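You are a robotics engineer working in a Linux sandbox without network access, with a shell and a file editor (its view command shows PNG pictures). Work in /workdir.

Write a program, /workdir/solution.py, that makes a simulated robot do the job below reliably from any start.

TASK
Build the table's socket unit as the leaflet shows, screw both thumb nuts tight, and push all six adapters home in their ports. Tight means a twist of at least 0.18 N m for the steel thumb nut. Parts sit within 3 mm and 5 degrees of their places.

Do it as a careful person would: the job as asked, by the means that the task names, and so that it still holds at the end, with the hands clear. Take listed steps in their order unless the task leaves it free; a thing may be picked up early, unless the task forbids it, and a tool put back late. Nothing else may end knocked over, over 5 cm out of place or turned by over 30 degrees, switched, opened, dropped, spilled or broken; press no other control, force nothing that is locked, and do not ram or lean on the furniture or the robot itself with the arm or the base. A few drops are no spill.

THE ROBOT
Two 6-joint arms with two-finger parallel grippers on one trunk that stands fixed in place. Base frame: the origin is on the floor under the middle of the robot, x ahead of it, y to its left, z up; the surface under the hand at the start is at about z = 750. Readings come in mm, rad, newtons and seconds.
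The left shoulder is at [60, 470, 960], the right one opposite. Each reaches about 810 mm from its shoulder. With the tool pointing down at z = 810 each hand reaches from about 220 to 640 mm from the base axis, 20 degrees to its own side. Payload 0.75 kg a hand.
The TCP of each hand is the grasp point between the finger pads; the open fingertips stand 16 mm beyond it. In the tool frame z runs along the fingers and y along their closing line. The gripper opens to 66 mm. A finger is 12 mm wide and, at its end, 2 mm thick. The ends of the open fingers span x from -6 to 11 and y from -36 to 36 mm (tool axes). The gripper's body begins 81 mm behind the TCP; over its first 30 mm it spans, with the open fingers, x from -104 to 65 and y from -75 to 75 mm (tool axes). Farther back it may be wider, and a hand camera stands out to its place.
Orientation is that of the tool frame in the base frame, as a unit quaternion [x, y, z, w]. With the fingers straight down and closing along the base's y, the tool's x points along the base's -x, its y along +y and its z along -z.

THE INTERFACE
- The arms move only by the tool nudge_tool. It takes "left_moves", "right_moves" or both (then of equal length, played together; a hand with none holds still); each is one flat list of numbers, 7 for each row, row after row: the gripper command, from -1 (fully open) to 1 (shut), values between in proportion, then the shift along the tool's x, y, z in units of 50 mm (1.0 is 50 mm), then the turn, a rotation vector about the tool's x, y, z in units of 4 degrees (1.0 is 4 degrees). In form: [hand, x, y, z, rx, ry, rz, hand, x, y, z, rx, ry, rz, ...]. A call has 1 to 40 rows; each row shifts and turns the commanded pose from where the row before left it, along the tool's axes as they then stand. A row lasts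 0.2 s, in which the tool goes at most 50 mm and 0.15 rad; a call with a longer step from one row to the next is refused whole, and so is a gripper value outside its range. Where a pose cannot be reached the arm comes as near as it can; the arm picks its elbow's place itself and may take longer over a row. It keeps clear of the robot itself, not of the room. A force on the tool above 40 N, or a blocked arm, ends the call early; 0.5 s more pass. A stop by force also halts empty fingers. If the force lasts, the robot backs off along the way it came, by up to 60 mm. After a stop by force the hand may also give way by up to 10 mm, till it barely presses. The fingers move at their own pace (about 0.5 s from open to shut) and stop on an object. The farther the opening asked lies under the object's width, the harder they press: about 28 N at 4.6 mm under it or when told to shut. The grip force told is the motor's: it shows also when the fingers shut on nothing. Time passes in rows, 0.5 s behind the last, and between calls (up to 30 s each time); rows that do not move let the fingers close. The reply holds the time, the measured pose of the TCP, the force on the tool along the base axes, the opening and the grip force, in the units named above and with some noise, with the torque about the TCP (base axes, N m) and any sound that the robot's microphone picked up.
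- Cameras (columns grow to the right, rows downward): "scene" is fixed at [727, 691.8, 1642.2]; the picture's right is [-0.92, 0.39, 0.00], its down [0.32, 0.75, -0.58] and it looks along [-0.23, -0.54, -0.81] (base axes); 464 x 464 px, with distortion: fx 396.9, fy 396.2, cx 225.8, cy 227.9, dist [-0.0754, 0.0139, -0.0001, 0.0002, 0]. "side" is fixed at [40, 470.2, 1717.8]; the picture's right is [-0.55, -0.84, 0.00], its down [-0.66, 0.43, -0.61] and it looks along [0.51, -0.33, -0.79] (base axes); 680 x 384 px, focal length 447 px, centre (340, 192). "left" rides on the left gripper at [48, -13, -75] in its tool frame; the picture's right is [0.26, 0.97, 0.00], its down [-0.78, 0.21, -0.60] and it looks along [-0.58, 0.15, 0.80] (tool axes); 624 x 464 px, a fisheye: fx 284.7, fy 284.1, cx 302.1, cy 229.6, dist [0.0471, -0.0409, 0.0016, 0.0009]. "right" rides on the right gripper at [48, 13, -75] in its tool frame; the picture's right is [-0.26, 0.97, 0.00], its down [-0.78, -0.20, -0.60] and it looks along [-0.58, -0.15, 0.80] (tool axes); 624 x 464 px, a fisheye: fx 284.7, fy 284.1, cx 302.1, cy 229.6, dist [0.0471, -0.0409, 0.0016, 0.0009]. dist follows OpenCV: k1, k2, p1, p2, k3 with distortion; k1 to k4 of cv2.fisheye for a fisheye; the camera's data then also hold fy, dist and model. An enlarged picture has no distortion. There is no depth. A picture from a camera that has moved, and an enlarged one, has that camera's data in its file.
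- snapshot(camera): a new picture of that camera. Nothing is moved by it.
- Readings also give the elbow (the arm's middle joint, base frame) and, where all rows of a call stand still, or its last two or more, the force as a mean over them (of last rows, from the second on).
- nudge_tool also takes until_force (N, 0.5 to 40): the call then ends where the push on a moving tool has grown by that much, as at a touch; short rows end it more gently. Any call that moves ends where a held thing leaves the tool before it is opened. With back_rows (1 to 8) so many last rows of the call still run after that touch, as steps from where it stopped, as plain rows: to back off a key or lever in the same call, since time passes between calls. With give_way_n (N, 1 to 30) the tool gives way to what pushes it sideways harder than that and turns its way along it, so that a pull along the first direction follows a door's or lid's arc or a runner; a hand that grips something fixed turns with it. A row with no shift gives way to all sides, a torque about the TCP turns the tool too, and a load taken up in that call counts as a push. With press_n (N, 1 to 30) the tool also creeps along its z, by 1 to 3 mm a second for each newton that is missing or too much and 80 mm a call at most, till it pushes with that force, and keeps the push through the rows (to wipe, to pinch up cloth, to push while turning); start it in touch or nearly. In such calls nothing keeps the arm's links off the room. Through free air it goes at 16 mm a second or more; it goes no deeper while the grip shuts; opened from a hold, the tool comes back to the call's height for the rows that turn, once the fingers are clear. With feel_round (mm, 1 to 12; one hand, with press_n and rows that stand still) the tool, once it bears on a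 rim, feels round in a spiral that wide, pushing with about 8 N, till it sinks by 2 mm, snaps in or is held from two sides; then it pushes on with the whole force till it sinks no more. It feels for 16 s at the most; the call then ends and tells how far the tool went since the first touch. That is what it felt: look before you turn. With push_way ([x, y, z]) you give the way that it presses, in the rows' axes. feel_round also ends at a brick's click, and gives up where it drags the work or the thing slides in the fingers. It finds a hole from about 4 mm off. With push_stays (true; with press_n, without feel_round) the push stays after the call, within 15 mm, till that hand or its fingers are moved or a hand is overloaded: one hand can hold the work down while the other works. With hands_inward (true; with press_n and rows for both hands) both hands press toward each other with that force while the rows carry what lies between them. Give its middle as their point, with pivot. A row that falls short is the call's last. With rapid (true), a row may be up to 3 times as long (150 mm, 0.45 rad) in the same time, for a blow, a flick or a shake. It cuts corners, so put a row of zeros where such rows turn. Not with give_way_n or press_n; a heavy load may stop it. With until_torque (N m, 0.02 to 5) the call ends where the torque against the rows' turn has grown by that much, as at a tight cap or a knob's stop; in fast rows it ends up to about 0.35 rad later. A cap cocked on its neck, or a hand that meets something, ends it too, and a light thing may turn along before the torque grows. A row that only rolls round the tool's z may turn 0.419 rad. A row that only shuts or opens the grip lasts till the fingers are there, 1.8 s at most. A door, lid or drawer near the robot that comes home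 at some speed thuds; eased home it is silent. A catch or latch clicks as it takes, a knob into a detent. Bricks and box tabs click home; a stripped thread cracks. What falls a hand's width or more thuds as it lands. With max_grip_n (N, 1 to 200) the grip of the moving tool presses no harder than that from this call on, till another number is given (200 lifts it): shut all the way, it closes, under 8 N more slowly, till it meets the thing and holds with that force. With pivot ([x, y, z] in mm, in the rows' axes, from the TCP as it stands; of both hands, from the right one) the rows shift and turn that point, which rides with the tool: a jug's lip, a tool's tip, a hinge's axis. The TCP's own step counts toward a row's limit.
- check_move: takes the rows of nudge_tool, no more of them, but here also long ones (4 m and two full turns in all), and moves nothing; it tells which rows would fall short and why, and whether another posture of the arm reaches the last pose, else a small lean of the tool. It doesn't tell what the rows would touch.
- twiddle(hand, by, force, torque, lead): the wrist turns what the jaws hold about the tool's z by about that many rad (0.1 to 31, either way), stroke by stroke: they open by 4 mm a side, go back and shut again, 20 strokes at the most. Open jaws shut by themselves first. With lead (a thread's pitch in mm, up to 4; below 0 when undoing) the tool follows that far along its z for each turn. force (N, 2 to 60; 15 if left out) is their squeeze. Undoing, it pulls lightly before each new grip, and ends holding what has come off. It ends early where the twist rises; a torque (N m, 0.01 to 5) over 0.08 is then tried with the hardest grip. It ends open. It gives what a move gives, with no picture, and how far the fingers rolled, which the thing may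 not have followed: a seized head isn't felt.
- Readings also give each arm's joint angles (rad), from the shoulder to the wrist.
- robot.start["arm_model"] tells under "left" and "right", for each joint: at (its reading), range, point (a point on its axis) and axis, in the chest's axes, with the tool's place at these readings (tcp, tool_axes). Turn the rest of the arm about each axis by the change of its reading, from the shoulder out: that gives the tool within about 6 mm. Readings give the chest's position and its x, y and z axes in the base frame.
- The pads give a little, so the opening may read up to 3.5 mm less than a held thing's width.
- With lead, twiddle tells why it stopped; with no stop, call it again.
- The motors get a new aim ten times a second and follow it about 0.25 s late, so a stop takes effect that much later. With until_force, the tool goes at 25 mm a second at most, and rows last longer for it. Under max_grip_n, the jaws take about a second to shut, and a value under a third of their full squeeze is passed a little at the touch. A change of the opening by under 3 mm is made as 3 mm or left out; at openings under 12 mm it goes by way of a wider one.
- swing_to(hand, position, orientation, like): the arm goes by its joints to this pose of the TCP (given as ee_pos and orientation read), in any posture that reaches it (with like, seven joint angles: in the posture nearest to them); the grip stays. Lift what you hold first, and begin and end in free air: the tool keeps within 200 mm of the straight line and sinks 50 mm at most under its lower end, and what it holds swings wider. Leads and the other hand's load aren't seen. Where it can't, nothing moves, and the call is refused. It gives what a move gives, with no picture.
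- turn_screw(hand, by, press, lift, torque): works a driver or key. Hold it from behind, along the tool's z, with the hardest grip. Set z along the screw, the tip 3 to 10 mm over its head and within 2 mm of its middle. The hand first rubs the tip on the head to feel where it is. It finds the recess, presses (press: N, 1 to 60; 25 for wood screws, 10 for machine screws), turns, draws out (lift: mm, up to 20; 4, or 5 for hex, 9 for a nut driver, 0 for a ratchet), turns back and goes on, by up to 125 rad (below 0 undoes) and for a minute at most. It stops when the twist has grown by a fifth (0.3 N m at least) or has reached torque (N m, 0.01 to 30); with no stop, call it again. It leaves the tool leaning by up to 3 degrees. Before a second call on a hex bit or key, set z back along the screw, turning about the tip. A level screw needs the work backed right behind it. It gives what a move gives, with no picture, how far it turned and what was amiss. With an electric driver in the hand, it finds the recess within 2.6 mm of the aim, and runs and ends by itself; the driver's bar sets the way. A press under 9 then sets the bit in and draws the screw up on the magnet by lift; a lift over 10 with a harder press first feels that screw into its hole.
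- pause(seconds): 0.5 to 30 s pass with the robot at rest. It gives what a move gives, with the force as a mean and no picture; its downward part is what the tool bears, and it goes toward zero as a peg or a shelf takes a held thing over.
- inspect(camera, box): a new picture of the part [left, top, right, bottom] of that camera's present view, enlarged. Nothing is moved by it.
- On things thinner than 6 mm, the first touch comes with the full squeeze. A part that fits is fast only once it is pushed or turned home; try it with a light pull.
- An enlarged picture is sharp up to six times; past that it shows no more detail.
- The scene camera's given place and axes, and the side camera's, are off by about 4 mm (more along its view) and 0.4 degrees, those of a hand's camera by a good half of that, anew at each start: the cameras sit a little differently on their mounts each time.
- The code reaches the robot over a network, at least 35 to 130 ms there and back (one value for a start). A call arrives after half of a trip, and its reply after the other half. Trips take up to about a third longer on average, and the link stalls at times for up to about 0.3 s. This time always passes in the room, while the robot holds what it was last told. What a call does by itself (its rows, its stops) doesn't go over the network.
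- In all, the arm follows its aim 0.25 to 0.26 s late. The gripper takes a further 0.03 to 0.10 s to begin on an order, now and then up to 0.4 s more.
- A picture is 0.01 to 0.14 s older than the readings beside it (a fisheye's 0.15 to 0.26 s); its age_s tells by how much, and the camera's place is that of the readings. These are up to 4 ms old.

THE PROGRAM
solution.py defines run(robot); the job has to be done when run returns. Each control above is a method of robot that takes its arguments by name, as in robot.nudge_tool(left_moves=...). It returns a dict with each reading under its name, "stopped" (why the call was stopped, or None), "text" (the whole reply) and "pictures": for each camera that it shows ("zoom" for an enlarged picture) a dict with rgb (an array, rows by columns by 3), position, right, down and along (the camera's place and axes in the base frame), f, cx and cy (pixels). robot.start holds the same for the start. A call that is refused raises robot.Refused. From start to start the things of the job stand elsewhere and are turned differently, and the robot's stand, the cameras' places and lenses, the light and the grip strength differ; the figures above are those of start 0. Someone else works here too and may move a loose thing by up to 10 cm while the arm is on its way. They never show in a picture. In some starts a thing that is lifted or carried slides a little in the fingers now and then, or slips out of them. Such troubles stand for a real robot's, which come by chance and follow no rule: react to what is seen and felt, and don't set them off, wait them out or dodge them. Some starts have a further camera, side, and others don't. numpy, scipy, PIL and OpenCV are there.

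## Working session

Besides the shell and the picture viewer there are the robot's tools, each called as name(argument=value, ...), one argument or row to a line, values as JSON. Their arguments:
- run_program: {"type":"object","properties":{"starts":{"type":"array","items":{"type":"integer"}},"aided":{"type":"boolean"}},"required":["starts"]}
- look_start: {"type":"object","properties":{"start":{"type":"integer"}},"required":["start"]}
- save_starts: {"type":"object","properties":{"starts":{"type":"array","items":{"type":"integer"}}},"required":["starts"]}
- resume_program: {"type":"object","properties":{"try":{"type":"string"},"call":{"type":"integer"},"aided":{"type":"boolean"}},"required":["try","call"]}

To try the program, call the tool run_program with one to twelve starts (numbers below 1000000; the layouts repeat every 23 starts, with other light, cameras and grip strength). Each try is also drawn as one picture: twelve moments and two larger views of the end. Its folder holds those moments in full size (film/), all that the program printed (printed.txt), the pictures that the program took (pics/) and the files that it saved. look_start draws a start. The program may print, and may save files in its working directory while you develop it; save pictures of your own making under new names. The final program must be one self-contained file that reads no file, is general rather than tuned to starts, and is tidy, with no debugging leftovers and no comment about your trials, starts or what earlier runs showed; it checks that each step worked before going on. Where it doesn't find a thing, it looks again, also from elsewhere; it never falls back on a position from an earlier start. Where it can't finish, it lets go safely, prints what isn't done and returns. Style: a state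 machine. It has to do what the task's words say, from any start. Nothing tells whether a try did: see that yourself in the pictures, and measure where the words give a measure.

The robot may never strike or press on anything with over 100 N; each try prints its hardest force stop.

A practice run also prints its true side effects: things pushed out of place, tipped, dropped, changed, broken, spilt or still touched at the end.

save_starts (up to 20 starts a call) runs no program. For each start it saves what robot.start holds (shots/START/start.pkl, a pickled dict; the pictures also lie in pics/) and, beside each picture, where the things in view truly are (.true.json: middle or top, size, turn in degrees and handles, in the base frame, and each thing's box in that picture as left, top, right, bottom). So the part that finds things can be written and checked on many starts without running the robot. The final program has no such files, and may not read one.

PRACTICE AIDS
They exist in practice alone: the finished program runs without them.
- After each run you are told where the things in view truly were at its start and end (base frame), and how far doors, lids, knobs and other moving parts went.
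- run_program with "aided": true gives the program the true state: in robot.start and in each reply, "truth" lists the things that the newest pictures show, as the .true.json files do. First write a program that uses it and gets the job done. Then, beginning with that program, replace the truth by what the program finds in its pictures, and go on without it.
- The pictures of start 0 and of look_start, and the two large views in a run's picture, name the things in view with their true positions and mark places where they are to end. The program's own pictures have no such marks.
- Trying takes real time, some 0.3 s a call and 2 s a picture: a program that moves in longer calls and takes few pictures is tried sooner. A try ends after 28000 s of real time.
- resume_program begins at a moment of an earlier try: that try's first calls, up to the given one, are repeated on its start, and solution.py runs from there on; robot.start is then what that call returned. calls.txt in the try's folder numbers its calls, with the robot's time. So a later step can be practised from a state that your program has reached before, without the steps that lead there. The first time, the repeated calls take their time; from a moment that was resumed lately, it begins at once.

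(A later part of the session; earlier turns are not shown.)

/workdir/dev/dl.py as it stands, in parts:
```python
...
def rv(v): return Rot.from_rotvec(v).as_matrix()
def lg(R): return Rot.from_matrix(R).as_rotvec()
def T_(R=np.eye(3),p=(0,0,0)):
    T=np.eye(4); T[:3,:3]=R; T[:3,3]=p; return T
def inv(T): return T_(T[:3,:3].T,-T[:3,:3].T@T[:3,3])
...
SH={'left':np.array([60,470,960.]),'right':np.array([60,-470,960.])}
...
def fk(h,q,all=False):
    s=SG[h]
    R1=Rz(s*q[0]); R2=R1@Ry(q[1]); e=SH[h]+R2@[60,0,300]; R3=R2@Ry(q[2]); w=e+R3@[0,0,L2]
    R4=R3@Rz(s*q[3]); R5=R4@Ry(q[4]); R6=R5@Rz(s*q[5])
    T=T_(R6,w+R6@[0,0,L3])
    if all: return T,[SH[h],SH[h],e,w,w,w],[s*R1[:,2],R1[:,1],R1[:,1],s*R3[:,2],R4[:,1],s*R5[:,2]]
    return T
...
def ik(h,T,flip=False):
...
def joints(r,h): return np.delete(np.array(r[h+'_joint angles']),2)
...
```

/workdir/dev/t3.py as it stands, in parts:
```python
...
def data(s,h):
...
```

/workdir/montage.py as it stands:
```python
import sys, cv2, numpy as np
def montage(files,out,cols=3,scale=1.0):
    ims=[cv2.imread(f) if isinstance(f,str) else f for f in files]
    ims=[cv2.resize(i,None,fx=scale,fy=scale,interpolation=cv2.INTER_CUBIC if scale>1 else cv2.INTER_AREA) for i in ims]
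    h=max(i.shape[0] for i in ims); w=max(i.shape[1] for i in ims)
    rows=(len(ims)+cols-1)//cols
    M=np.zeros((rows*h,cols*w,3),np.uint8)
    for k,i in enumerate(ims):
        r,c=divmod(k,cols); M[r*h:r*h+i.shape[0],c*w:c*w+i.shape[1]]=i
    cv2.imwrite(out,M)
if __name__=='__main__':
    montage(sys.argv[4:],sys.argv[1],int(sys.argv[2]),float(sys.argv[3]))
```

```bash
cd /workdir && cat dev/ba.py dev/dv.py dev/show.py dev/g2.py; cat solution.py; ls start0/pics
```

```text
"""development: parametric edge bundle adjustment for measuring part geometry"""
from dl import *
from scipy.optimize import least_squares
def camT(p): return T_(Rot.from_matrix(np.c_[p['right'],p['down'],p['along']]).as_matrix(),p['position'])
def proj(p,C,X):
    q=dict(p); q['position']=C[:3,3]; q['right'],q['down'],q['along']=C[:3,0],C[:3,1],C[:3,2]; return project(q,X)
def rect(x0,x1,y0,y1,z): 
    c=[(x0,y0,z),(x1,y0,z),(x1,y1,z),(x0,y1,z)]; return [(c[i],c[(i+1)%4]) for i in range(4)]
def circ(x,y,z,r,n=12):
    k=r*(1+1/np.cos(np.pi/n))/2
    c=[(x+k*np.cos(2*np.pi*i/n),y+k*np.sin(2*np.pi*i/n),z) for i in range(n)]; return [(c[i],c[(i+1)%n]) for i in range(n)]
def verts(x0,x1,y0,y1,z0,z1): return [((x,y,z0),(x,y,z1)) for x in(x0,x1) for y in(y0,y1)]
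def hidden(o,X,boxes):
    out=np.zeros(len(X),bool); d=o-X; d=d/np.linalg.norm(d,axis=1)[:,None]; d[np.abs(d)<1e-9]=1e-9
    for b in boxes:
        lo=np.array(b[0::2])+.05; hi=np.array(b[1::2])-.05
        a=(lo-X)/d; c=(hi-X)/d; t0=np.minimum(a,c).max(1); t1=np.maximum(a,c).min(1); out|=(t1>np.maximum(t0,0))
    return out
def sample(E,step):
    E=np.array(E,float); idx=[];t=[]
    for i,(a,b) in enumerate(E):
        n=max(1,int(np.linalg.norm(b-a)/step)); idx+=[i]*n; t+=list((np.arange(n)+.5)/n)
    return np.array(idx),np.array(t)[:,None]
def pts(E,idx,t):
    E=np.array(E,float); return E[idx,0]*(1-t)+E[idx,1]*t
def match(im,u,n,R,thr=2.5):
    k=np.arange(-R-1,R+1.01,.5); tg=np.c_[-n[:,1],n[:,0]]; P=0
    for s in(-2,-1,0,1,2):
        m=(u[:,None]+k[None,:,None]*n[:,None]+s*tg[:,None]).astype(np.float32); P=P+cv2.remap(im,m,None,cv2.INTER_LINEAR)/5
    G=np.linalg.norm(P[:,2:]-P[:,:-2],axis=2); kk=k[1:-1]
    pk=np.zeros_like(G,bool); pk[:,1:-1]=(G[:,1:-1]>G[:,:-2])&(G[:,1:-1]>=G[:,2:])
    S=np.where(pk,np.minimum(G,25)*np.exp(-(kk/R)**2*1.5),0); j=np.clip(S.argmax(1),1,len(kk)-2); i=np.arange(len(u))
    a,b,c=G[i,j-1],G[i,j],G[i,j+1]; off=kk[j]+.25*(a-c)/np.minimum(a-2*b+c,-1e-6)
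    return off,(S.max(1)>0)&(b>thr)
def draw(p,C,E,boxes,mask=None,scale=1):
    im=cv2.resize(p['rgb'][:,:,::-1].copy(),None,fx=scale,fy=scale,interpolation=cv2.INTER_CUBIC); idx,t=sample(E,1.0); X=pts(E,idx,t); v=~hidden(C[:3,3],X,boxes)&((X-C[:3,3])@C[:3,2]>10)
    for x,y in (proj(p,C,X[v])+.5)*scale-.5:
        if 0<=x<im.shape[1]-1 and 0<=y<im.shape[0]-1: im[int(round(y)),int(round(x))]=(255,0,255)
    return im
def dark_mask(p):
    g=cv2.GaussianBlur(p['rgb'].mean(2).astype(np.float32),(0,0),2); return g
def pnp(p,X,u,C0):
    f=lambda v:(proj(p,C0@T_(rv(v[:3]),v[3:]),np.array(X,float))-u).ravel()
    r=least_squares(f,np.zeros(6),x_scale=[.01]*3+[1]*3); return C0@T_(rv(r.x[:3]),r.x[3:]),np.abs(r.fun).max()
def bundle(model,par,free,views,Cs,radii=(8,5,3,2,2),step=2.0,masks=None,verbose=True):
    ims=[cv2.GaussianBlur(p['rgb'].astype(np.float32),(0,0),.7) for p in views]; par=dict(par)
    for R in radii:
        E,B=model(par); idx,t=sample(E,step); X=pts(E,idx,t); D=pts(E,idx,t+1e-3)-X; obs=[]
        for vi,(p,C,im) in enumerate(zip(views,Cs,ims)):
            v=~hidden(C[:3,3],X,B)&((X-C[:3,3])@C[:3,2]>10); u=proj(p,C,X); d=proj(p,C,X+D)-u; d/=np.linalg.norm(d,axis=1)[:,None]+1e-12
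            v&=(u[:,0]>8)&(u[:,1]>8)&(u[:,0]<im.shape[1]-8)&(u[:,1]<im.shape[0]-8); s=np.where(v)[0]
            if masks is not None: s=s[masks[vi][u[s,1].astype(int),u[s,0].astype(int)]==0]
            n=np.c_[-d[s,1],d[s,0]]; off,ok=match(im,u[s],n,R); obs.append((s[ok],(u[s]+off[:,None]*n)[ok],n[ok]))
        def f(v):
            q=dict(par); q.update({k:par[k]+x for k,x in zip(free,v)}); Xq=pts(model(q)[0],idx,t); w=v[len(free):].reshape(-1,6)
            return np.concatenate([((proj(p,C@T_(rv(x[:3]/200),x[3:]),Xq[s])-m)*n).sum(1) for p,C,x,(s,m,n) in zip(views,Cs,w,obs)]+[v*.02])
        r=least_squares(f,np.zeros(len(free)+6*len(views)),loss='cauchy',f_scale=R/4,max_nfev=12); v=r.x
        par.update({k:par[k]+x for k,x in zip(free,v)}); Cs=[C@T_(rv(x[:3]/200),x[3:]) for C,x in zip(Cs,v[len(free):].reshape(-1,6))]
        if verbose: print(R,len(r.fun),np.median(np.abs(r.fun)).round(2))
    return par,Cs
import sys,pickle,time,json,glob; sys.path.insert(0,'/workdir'); sys.path.insert(0,'/workdir/dev')
from sol import *
from montage import montage
np.set_printoptions(suppress=True,linewidth=170,precision=2)
def told(r,h): return frame(Rotation.from_quat(r[h+'_orientation']).as_matrix(),r[h+'_ee_pos'])
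def jq(r,h): return np.delete(np.array(r[h+'_joint angles']),2)
def handpic(c,p,r,tc=None):
    P=Picture(p,tc)
    if c in('left','right'):
        M=inverse(P.told_pose)@told(r,c); P.blockers=[planes_in(M,s) for s in finger_solids(r[c+'_width'])]
    return P
def overlay(P,items,scale=1.0,gain=150,text=None,solids=()):
    im=cv2.resize(np.clip(P.rgb[:,:,::-1]*gain,0,255).astype(np.uint8),None,fx=scale,fy=scale,interpolation=cv2.INTER_CUBIC)
    cols=[(255,0,255),(0,255,255),(255,255,0),(0,255,0)]
    for k,(shape,pose) in enumerate(items):
        eye=(inverse(pose)@P.pose)[:3,3]; pts=shape.seen_from(eye)[0]; pts=pts[~hidden(eye,pts,shape.solids)]; W=apply(pose,pts); W=W[P.shows(W,solids)]
        for x,y in (P.pixels(W)+.5)*scale-.5: cv2.circle(im,(int(round(x*4)),int(round(y*4))),3,cols[k%4],-1,shift=2)
    if text: cv2.putText(im,text,(5,18),0,.55,(0,255,255),2)
    return im
def fp(T): return f"{T[:3,3].round(1)} r{np.degrees(rotvec(T)).round(2)}"
import sys,pickle,cv2; sys.path.insert(0,'/workdir')
from montage import montage
d=pickle.load(open(sys.argv[1]+'/data.pkl','rb'))
ims=[]
for i in sys.argv[4:]:
    im=d['pics'][int(i)][1]['rgb'][:,:,::-1].copy(); cv2.putText(im,i,(5,20),0,0.7,(0,255,255),2); ims.append(im)
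montage(ims,'/workdir/v/m.png',int(sys.argv[2]),float(sys.argv[3]))
from ba import *
import sys; sys.path.insert(0,'/workdir'); from montage import montage
d=pickle.load(open('/workdir/runs/006_start0/data.pkl','rb')); P=[x[1] for x in d['pics']]
par,ids,Cs=pickle.load(open('g1.pkl','rb'))
def bays(q):
    W=[q['ws'],q['wl'],q['wl']]+[q['ws']]*4
    tot=sum(W)+7*q['c']+6*q['w']; x=-tot/2; out=[]
    for w in W: out.append((x+(w+q['c'])/2,w)); x+=w+q['c']+q['w']
    return out
def hood(q):
    E=rect(-q['hL'],q['hL'],-q['hW'],q['hW'],q['hH'])
    for x,w in bays(q): E+=rect(x-w/2+q['hm'],x+w/2-q['hm'],-q['hy'],q['hy'],q['hH'])
    for s in(-1,1): E+=circ(s*q['hS'],0,q['hH'],q['hr'],8)+[((-q['hL'],s*q['hW'],0),(q['hL'],s*q['hW'],0))]
    return list(np.array(E)@Rz(q['ha']/200).T+[q['hx'],q['hY'],0])
def model(q,withhood=True):
    E=rect(-q['Px'],q['Px'],q['Py0'],q['Py1'],q['Pz'])+rect(-q['Bx'],q['Bx'],-q['By'],q['By'],q['H'])
    for x,w in bays(q):
        E+=rect(x-(w+q['c'])/2,x+(w+q['c'])/2,-q['cy'],q['cy'],q['H'])
        if x>-90: E+=rect(x-w/2+q['m'],x+w/2-q['m'],q['l0'],q['l1'],q['Lz'])
    for s in(-1,1): E+=circ(s*q['S'],0,q['Cz'],q['Cr'])+circ(s*q['S'],0,q['Sz'],q['Sr'],8)
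    B=[(-q['Bx'],q['Bx'],-q['By'],q['By'],0,q['H'])]+[(s*q['S']-2.5,s*q['S']+2.5,-2.5,2.5,0,q['Sz']) for s in(-1,1)]
    if withhood: E+=hood(q); B+=[(-150,150,q['hY']-24,q['hY']+24,0,20.5)]
    return E,B
par.update(ws=27,wl=45,Bx=156.5,hL=156.5,hW=29.5,hH=21,hm=2,hy=20,hS=145.5,hr=3.5,ha=7,hx=-8,hY=90)
for k in 'Pz H Lz Cz Sz'.split(): par[k]+=2
Cs=[T_(p=[0,0,2])@C for C in Cs]
V=[P[i] for i in ids]
# hood holes and corners by hand
obs=[(0,(-1,0),(512,349)),(1,(-1,0),(358,488)),(2,(1,0),(392,590)),(4,(1,0),(76,371)),(5,(1,0),(480,490))]
cor=[(0,(-1,1),(611,327)),(0,(-1,-1),(441,292)),(1,(-1,1),(372,529)),(1,(-1,-1),(401,443)),(5,(1,-1),(438,443)),(5,(1,1),(459,539))]
def f(v):
    R=Rz(v[0]/200); t=np.array([v[1],v[2],v[3]])
    return np.concatenate([(proj(V[i],Cs[i],R@[s[0]*v[4],0,0]+t)-u).ravel() for i,s,u in obs]+[(proj(V[i],Cs[i],R@[s[0]*v[5],s[1]*v[6],0]+t)-u).ravel() for i,s,u in cor])
r=least_squares(f,[7,-8,90,21,145,156.5,29.5]); print(r.x,np.abs(r.fun).max())
par.update(ha=r.x[0],hx=r.x[1],hY=r.x[2],hS=r.x[4],hL=r.x[5],hW=r.x[6])
dz=21-r.x[3]
for k in 'Pz H Lz Cz Sz'.split(): par[k]+=dz
Cs=[T_(p=[0,0,dz])@C for C in Cs]
free=[k for k in par if k not in('hH','ws','hL')]
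par,Cs=bundle(model,par,free,V,Cs,radii=(5,4,3,2,2,2)); s=156.5/par['hL']
print(s,{k:round(float(x*s),2) for k,x in par.items()}); print(np.array(bays(par))*s)
pickle.dump((par,ids,Cs),open('g2.pkl','wb'))
montage([draw(p,C,*model(par)) for p,C in zip(V[:2],Cs)],'/workdir/v/m.png',2,1.2)
import sys; sys.path.insert(0,'/workdir/dev')
from dl import *
def run(robot):
    b=Bot(robot); h='left'
    def show(tag):
        r=b.r; qc=ik(h,b.cmd[h]); print(tag,r['time_s'],'e',(1000*(qc-joints(r,h))).round(1),'dp',(b.cmd[h][:3,3]-r[h+'_ee_pos']).round(1),r.get(h+'_mean force',r[h+'_wrist_force']),r[h+'_wrist_torque'],r['stopped'])
    T=T_(toolR(-70,25),[440,130,900])
    b.r=robot.swing_to(hand=h,position=list(T[:3,3]),orientation=list(Rot.from_matrix(T[:3,:3]).as_quat())); b.cmd[h]=T; show('swing')
    q0=ik(h,T)
    for j in range(6):
        amp=[10,24,16,16,12,16][j]
        for k in [1,2,3,4,3,2,1,0,-1,-2,-3,-4,-3,-2,-1,0,1,2,3,4,0]:
            q=q0.copy(); q[j]+=k*amp/4000
            b.go(h,fk(h,q),n=1,hold=1)
    b.grip(h,1)
    T=T_(toolR(-40,0),[440,130,790]); b.go(h,T); show('above')
    for z in range(770,700,-5):
        T[2,3]=z; b.go(h,T,n=1,hold=2); show(f'z{z}')
        if b.r['stopped']: break
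    T[2,3]=800; b.go(h,T,hold=2); show('up')
    T2=T.copy(); T2[2,3]=750; b.go(h,T2,v=5,until_force=8); show('until'); print(b.r[h+'_ee_pos'])
    b.go(h,T2,hold=2); print(b.r[h+'_ee_pos'])
    b.go(h,T,hold=2); print(b.r[h+'_ee_pos']); show('after')
    b.save()
000_left.json
000_left.png
000_right.json
000_right.png
000_scene.json
000_scene.png
000_side.json
000_side.png
```

View /workdir/start0/pics/000_scene.png

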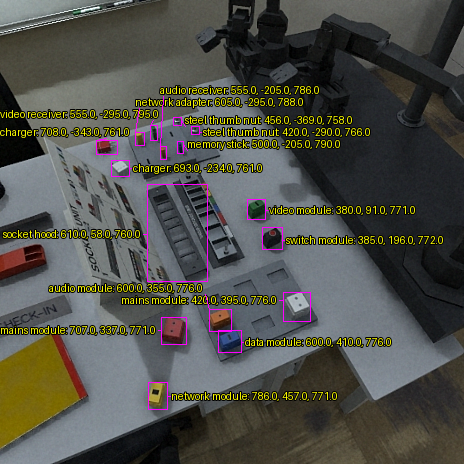

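```bash
cd /workdir && python3 dev/show.py 006_start0 4 0.6 8 10 12 14 16 18 20 24 26 28 30 32
```

```text
Traceback (most recent call last):
  File "/workdir/dev/show.py", line 3, in <module>
    d=pickle.load(open(sys.argv[1]+'/data.pkl','rb'))
                  ~~~~^^^^^^^^^^^^^^^^^^^^^^^^^^^^^^
FileNotFoundError: [Errno 2] No such file or directory: '006_start0/data.pkl'
```

```bash
cd /workdir && python3 dev/show.py runs/006_start0 4 0.62 8 10 12 14 16 18 20 24 26 28 30 32
```

```text
(no output)
```

View /workdir/v/m.png

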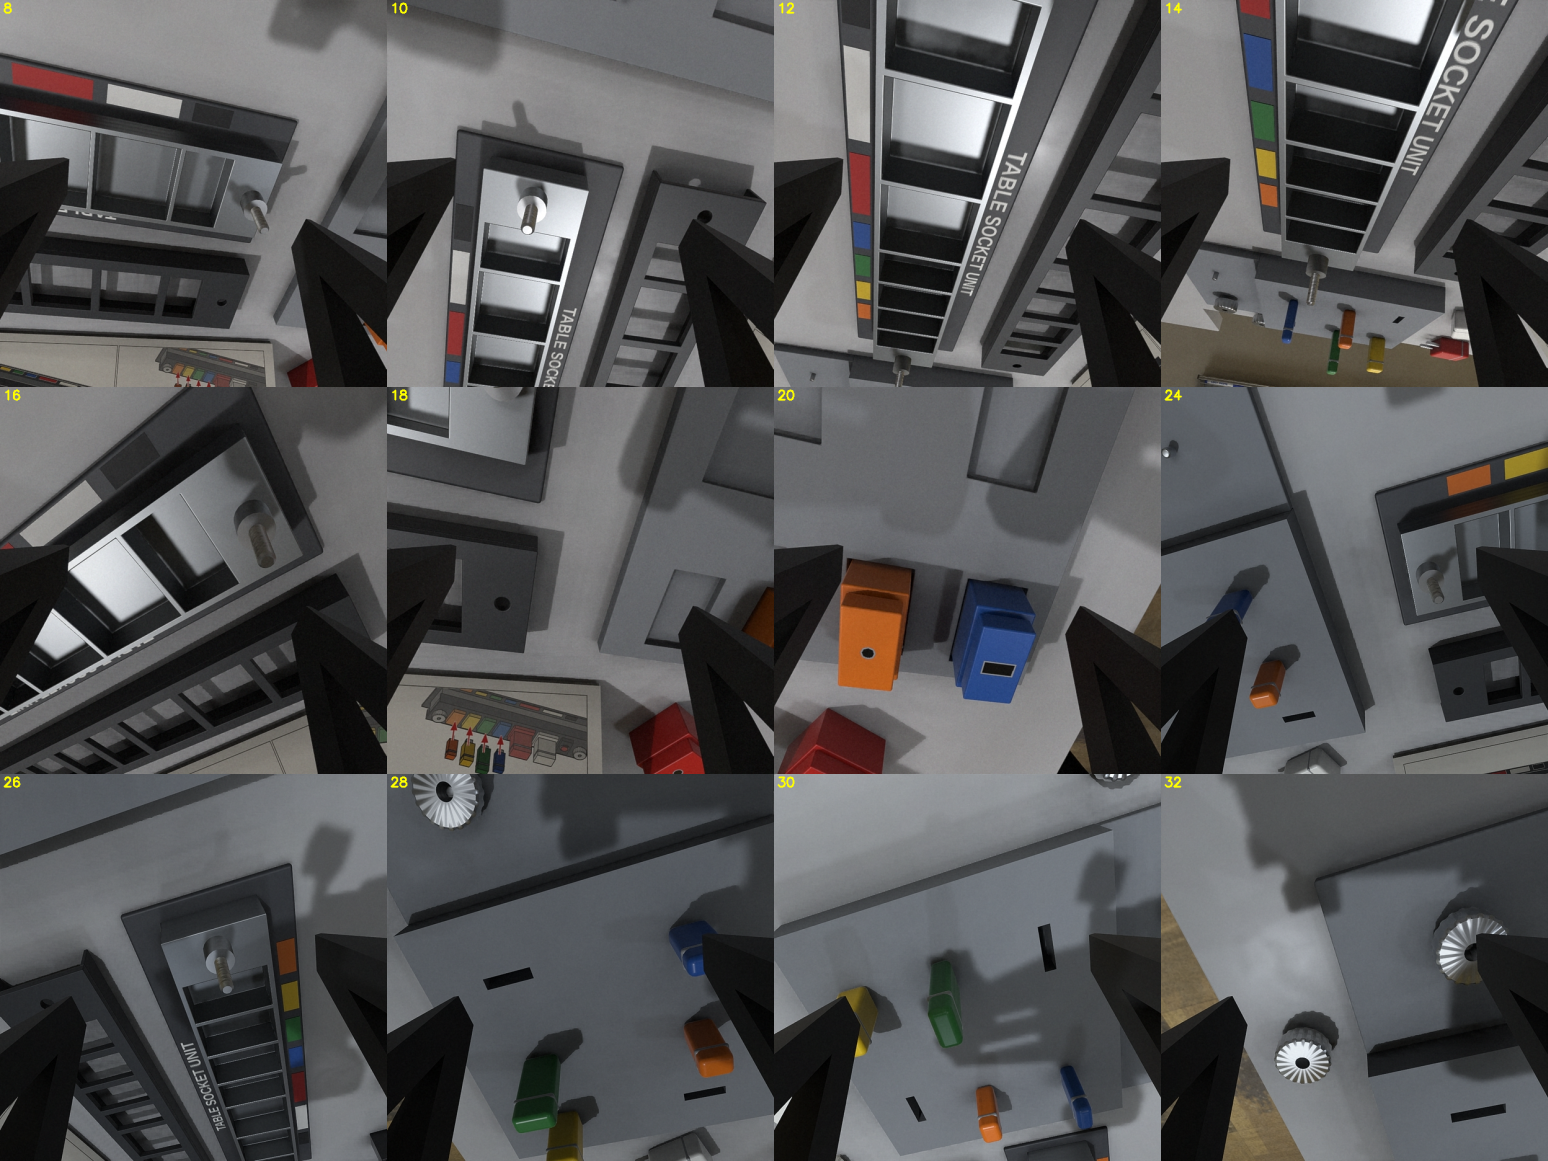

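```bash
cd /workdir && cat dev/t7.py; ls -la --time-style=full-iso runs/007_start*/printed.txt runs/007_start*/data.pkl; python3 - <<'E'
import pickle,numpy as np,json,glob
for i in range(0,25,2):
    s=pickle.load(open(f'shots/{i}/start.pkl','rb'))
    t=json.load(open(sorted(glob.glob(f'shots/{i}/pics/*scene.true.json'))[0]))
    th=t if isinstance(t,list) else t.get('things',t)
    print(i,s['chest position'],s['chest axes'][0],s['left_ee_pos'],s['right_ee_pos'],[ (x['centre'][2]) for x in th if 'hood' in x['name']])
print(s.keys()); print({k:v for k,v in s['pictures']['left'].items() if k!='rgb'})
print(s['text'][:1500])
E
```

```text
from dv import *
import dl
d=pickle.load(open('/workdir/runs/009_start13/data.pkl','rb')); h='left'; L=d['log']
q0=dl.ik(h,L[20][1])
np.set_printoptions(precision=1,linewidth=220)
for j in range(6):
    S=L[21*j:21*j+21]; qc=np.array([dl.ik(h,T)[j] for _,T,r in S]); q=np.array([jq(r,h)[j] for _,T,r in S])
    tq=[]
    for _,T,r in S:
        J=dl.jac(h,jq(r,h)); J[:3]/=1000; tq.append((J.T@np.r_[r[h+'_wrist_force'],r[h+'_wrist_torque']])[j])
    print(j,'cmd',' '.join(f'{1000*x:.0f}' for x in qc-q0[j])); print('  got',' '.join(f'{1000*x:.0f}' for x in q-q0[j])); print('  tq ',' '.join(f'{x:.2f}' for x in tq))
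for _,T,r in L[126:]:
    J=dl.jac(h,jq(r,h)); J[:3]/=1000
    if h+'_mean force' in r: print(1000*(dl.ik(h,T)-jq(r,h)),(J.T@np.r_[r[h+'_mean force'],r[h+'_wrist_torque']]))
-rw-r--r-- 1 agent agent 53729300 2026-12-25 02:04:27.177923136 +0000 runs/007_start13/data.pkl
-rw-r--r-- 1 agent agent        0 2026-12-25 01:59:59.232242856 +0000 runs/007_start13/printed.txt
-rw-r--r-- 1 agent agent 53729153 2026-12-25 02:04:36.685923484 +0000 runs/007_start5/data.pkl
-rw-r--r-- 1 agent agent        0 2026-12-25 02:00:05.388547430 +0000 runs/007_start5/printed.txt
-rw-r--r-- 1 agent agent 53729184 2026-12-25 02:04:27.333923142 +0000 runs/007_start7/data.pkl
-rw-r--r-- 1 agent agent        0 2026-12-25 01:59:59.036947688 +0000 runs/007_start7/printed.txt
0 [0.0, 0.1, 960.0] [1.0, 0.0, 0.0] [262.8, 120.4, 1076.3] [318.8, -151.8, 1037.1] [760.0]
2 [0.1, -0.0, 960.1] [1.0, 0.0, 0.0] [392.2, 342.5, 1063.3] [342.4, -83.7, 1013.3] [760.0]
4 [0.0, 0.0, 960.1] [1.0, 0.0, 0.0] [286.2, 31.9, 1047.6] [450.0, -327.6, 1010.0] [760.0]
6 [-0.2, -0.1, 960.1] [1.0, -0.0002, 0.0] [363.4, 206.5, 1020.9] [327.2, -130.4, 1018.2] [760.0]
8 [-0.1, -0.0, 960.0] [1.0, -0.0002, 0.0] [374.6, 183.4, 1008.9] [328.4, -128.5, 993.5] [760.0]
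10 [0.0, -0.0, 960.0] [1.0, -0.0002, 0.0] [280.5, 69.8, 1085.1] [355.9, -217.8, 1040.7] [760.0]
12 [-0.1, -0.1, 959.9] [1.0, -0.0002, 0.0] [349.4, 229.1, 1025.3] [279.4, -69.1, 1077.1] [760.0]
14 [-0.0, 0.1, 959.9] [1.0, -0.0002, 0.0] [363.4, 206.0, 1043.8] [282.5, -54.6, 1052.3] [760.0]
16 [0.0, 0.1, 960.0] [1.0, 0.0, 0.0] [326.2, 135.7, 1040.3] [266.7, -111.0, 1066.0] [760.0]
18 [0.0, 0.1, 960.0] [1.0, -0.0002, 0.0] [328.8, 128.4, 1028.7] [324.7, -138.0, 1006.9] [760.0]
20 [0.0, 0.2, 960.0] [1.0, -0.0002, 0.0] [344.1, 73.4, 962.7] [436.2, -296.2, 997.1] [760.0]
22 [-0.1, 0.0, 960.1] [1.0, -0.0002, 0.0] [309.3, 171.4, 1079.9] [335.9, -106.2, 962.9] [760.0]
24 [-0.2, -0.1, 959.8] [1.0, -0.0002, 0.0] [346.3, 65.1, 990.8] [383.2, -281.2, 1003.7] [760.0]
dict_keys(['stopped', 'text', 'time_s', 'left_ee_pos', 'left_orientation', 'left_wrist_force', 'left_wrist_torque', 'left_width', 'left_grasp_force', 'left_joint angles', 'left_elbow', 'right_ee_pos', 'right_orientation', 'right_wrist_force', 'right_wrist_torque', 'right_width', 'right_grasp_force', 'right_joint angles', 'right_elbow', 'chest position', 'chest axes', 'pictures', 'arm_model'])
{'position': array([ 299.3,   51.6, 1066.1]), 'right': array([-0.2513,  0.9679,  0.0136]), 'down': array([0.7828, 0.1949, 0.591 ]), 'along': array([ 0.5693,  0.1591, -0.8065]), 'f': 284.7, 'cx': 302.1, 'cy': 229.6, 'fy': 284.1, 'dist': array([ 0.0471, -0.0409,  0.0016,  0.0009]), 'model': 'fisheye', 'age_s': 0.218}
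time_s: 0.0
left_ee_pos: [346.3, 65.1, 990.8]
left_orientation: [0.003, 1.0, 0.007, -0.005]
left_wrist_force: [0.1, -0.4, 0.8]
left_wrist_torque: [-0.01, 0.04, 0.03]
left_width: 65.9
left_grasp_force: 0.0
left_joint angles: [0.955, 0.515, 0.0, 1.061, 0.0, 1.583, 0.949]
left_elbow: [175.0, 307.0, 1192.0]
right_ee_pos: [383.2, -281.2, 1003.7]
right_orientation: [-0.001, 1.0, -0.004, -0.007]
right_wrist_force: [-0.2, -0.5, 0.2]
right_wrist_torque: [0.09, -0.05, 0.02]
right_width: 65.9
right_grasp_force: 0.1
right_joint angles: [0.529, 0.075, 0.0, 1.667, 0.002, 1.414, 0.525]
right_elbow: [131.0, -429.1, 1254.9]
chest position: [-0.2, -0.1, 959.8]
chest axes: [[1.0, -0.0002, 0.0], [0.0002, 1.0, 0.0], [0.0, 0.0, 1.0]]
```

```bash
cd /workdir/dev && python3 - <<'E'
from dl import *
d=pickle.load(open('/workdir/runs/009_start13/data.pkl','rb'))
L=d['log']; h='left'
for j in range(6):
    seg=L[j*21:(j+1)*21]
    c=np.array([ik(h,x[1])[j] for x in seg]); q=np.array([joints(x[2],h)[j] for x in seg]); c0=c[-1]
    print('j',j,'cmd',np.round((c-c0)*1000).astype(int)); print('    q  ',np.round((q-c0)*1000).astype(int))
print(L[5][2]['text'])
print(np.array([joints(x[2],h) for x in L[:6]])/(2*np.pi/4096))
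E
```

```text
j 0 cmd [  2   5   7  10   7   5   2   0  -2  -5  -7 -10  -7  -5  -2   0   2   5   7  10   0]
    q   [ 3  3  7 10 10 10  5  2  0 -2 -5 -7 -7 -7 -5  0  2  2  5  9  0]
j 1 cmd [  6  12  18  24  18  12   6   0  -6 -12 -18 -24 -18 -12  -6   0   6  12  18  24   0]
    q   [12 20 24 31 31 31 31 31 26 20 15  8  8  8  8  8 13 20 27 29 29]
j 2 cmd [  4   8  12  16  12   8   4   0  -4  -8 -12 -16 -12  -8  -4   0   4   8  12  16   0]
    q   [ 5  9 14 21 21 17 16 16  5  0  0 -2 -2 -2 -2 -2  9 12 19 19 14]
j 3 cmd [  4   8  12  16  12   8   4   0  -4  -8 -12 -16 -12  -8  -4   0   4   8  12  16   0]
    q   [  0   0  11  11  11   2   2   2  -7  -7  -7 -16 -16  -9  -9  -7  -7  -3   4  11   5]
j 4 cmd [  3   6   9  12   9   6   3   0  -3  -6  -9 -12  -9  -6  -3   0   3   6   9  12   0]
    q   [ 2  4  4  9  9  9  9  9 -2 -2 -2 -2 -2 -2 -2  2  2  2  4  4  2]
j 5 cmd [  4   8  12  16  12   8   4   0  -4  -8 -12 -16 -12  -8  -4   0   4   8  12  16   0]
    q   [  1   1   1   1   1   1   3  -1  -2  -2 -13 -15 -15 -15   1  -2  -2   6  10  10  -1]
time_s: 7.8
left_ee_pos: [435.3, 127.9, 894.6]
left_orientation: [0.562, 0.8, -0.124, 0.17]
left_wrist_force: [-2.1, 2.1, 1.8]
left_wrist_torque: [-0.08, -0.15, 0.07]
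left_width: 65.9
left_grasp_force: 0.1
left_joint angles: [0.649, 0.396, 0.0, 1.649, 0.337, 0.768, -0.782]
left_elbow: [196.0, 367.1, 1213.9]
right_ee_pos: [375.0, -181.8, 1001.1]
right_orientation: [-0.003, 1.0, -0.006, -0.006]
right_wrist_force: [-2.1, -3.1, -0.5]
right_wrist_torque: [0.13, 0.0, -0.03]
right_width: 65.9
right_grasp_force: 0.0
right_joint angles: [0.742, 0.251, 0.0, 1.435, 0.0, 1.473, 0.737]
right_elbow: [158.0, -380.9, 1235.8]
left joints allow a turn about the tool's z of: [2.269, -3.84]
chest position: [0.0, 0.0, 959.9]
chest axes: [[1.0, 0.0, 0.0], [0.0, 1.0, 0.0], [0.0, 0.0, 1.0]]
[[ 418.519  256.848 1073.025  219.69   500.658 -513.044]
 [ 418.519  258.152 1074.329  219.69   500.658 -513.044]
 [ 421.127  258.152 1074.329  219.69   500.658 -511.089]
 [ 423.082  258.152 1074.329  219.69   500.658 -509.785]
 [ 423.082  258.152 1074.981  219.69   500.658 -509.785]
 [ 423.082  258.152 1074.981  219.69   500.658 -509.785]]
```

```bash
cd /workdir/dev && python3 - <<'E'
from dl import *
for st in (5,7,13):
  d=pickle.load(open(f'/workdir/runs/007_start{st}/data.pkl','rb'))
  for h in SH:
    L=[x for x in d['log'] if x[0]==h]
    E=[];F=[];S=[]
    for a,b in zip(L,L[1:]):
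        qc=ik(h,b[1]); q=joints(b[2],h); e=(qc-q)*1000
        if np.abs(e).max()>100: continue
        # last direction
        D=inv(a[1])@b[1]; prev=a[1]@T_(rv(lg(D[:3,:3])*.9),D[:3,3]*.9); dq=qc-ik(h,prev)
        T,P,A=fk(h,q,True)
        lev=[np.cross(T[:3,3]-T[:3,2]*100-p,[0,0,-1])@ax/1000 for p,ax in zip(P,A)]
        E.append(e);F.append(lev);S.append(np.tanh(dq/0.006))
    E,F,S=map(np.array,(E,F,S)); out=[]
    for j in range(6):
        A=np.c_[F[:,j]*(j in(1,2,3,4)),S[:,j],np.ones(len(E))*(j!=1 and j!=2)]; c=np.linalg.lstsq(A,E[:,j],rcond=None)[0]; out.append(f'j{j} g{c[0]:.0f} b{c[1]:.1f} c{c[2]:.1f} rms{np.std(E[:,j]-A@c):.1f}')
    print(st,h,len(E),' | '.join(out))
E
```

```text
5 left 27 j0 g0 b0.7 c2.5 rms2.5 | j1 g-14 b10.2 c0.0 rms6.9 | j2 g15 b3.5 c0.0 rms14.0 | j3 g-3 b2.0 c-7.0 rms4.1 | j4 g-89 b2.1 c-6.1 rms6.9 | j5 g0 b5.4 c4.9 rms5.2
5 right 27 j0 g0 b0.7 c-0.7 rms1.9 | j1 g-30 b13.4 c0.0 rms7.9 | j2 g40 b4.5 c0.0 rms9.2 | j3 g22 b3.7 c-0.4 rms5.1 | j4 g-189 b1.0 c-7.9 rms5.3 | j5 g0 b4.4 c2.4 rms4.8
7 left 27 j0 g0 b-0.7 c2.5 rms2.3 | j1 g-6 b9.7 c0.0 rms4.3 | j2 g2 b5.2 c0.0 rms6.9 | j3 g16 b1.7 c-6.5 rms4.1 | j4 g19 b2.8 c-4.3 rms4.5 | j5 g0 b2.3 c6.4 rms5.3
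7 right 27 j0 g0 b1.6 c-0.9 rms2.1 | j1 g-31 b11.6 c0.0 rms7.6 | j2 g43 b3.6 c0.0 rms10.8 | j3 g-36 b2.6 c-0.8 rms4.5 | j4 g-224 b0.3 c-7.4 rms5.9 | j5 g0 b5.8 c1.9 rms4.3
13 left 27 j0 g0 b0.2 c1.4 rms3.1 | j1 g-13 b9.1 c0.0 rms6.2 | j2 g9 b4.3 c0.0 rms11.4 | j3 g49 b2.3 c-6.7 rms4.3 | j4 g-133 b2.6 c-4.1 rms6.6 | j5 g0 b3.1 c5.1 rms5.5
13 right 26 j0 g0 b1.4 c-1.2 rms2.5 | j1 g-25 b12.0 c0.0 rms7.5 | j2 g33 b6.9 c0.0 rms7.7 | j3 g-26 b2.1 c2.6 rms4.3 | j4 g-83 b3.0 c-7.1 rms5.5 | j5 g0 b4.5 c-2.7 rms5.7
```

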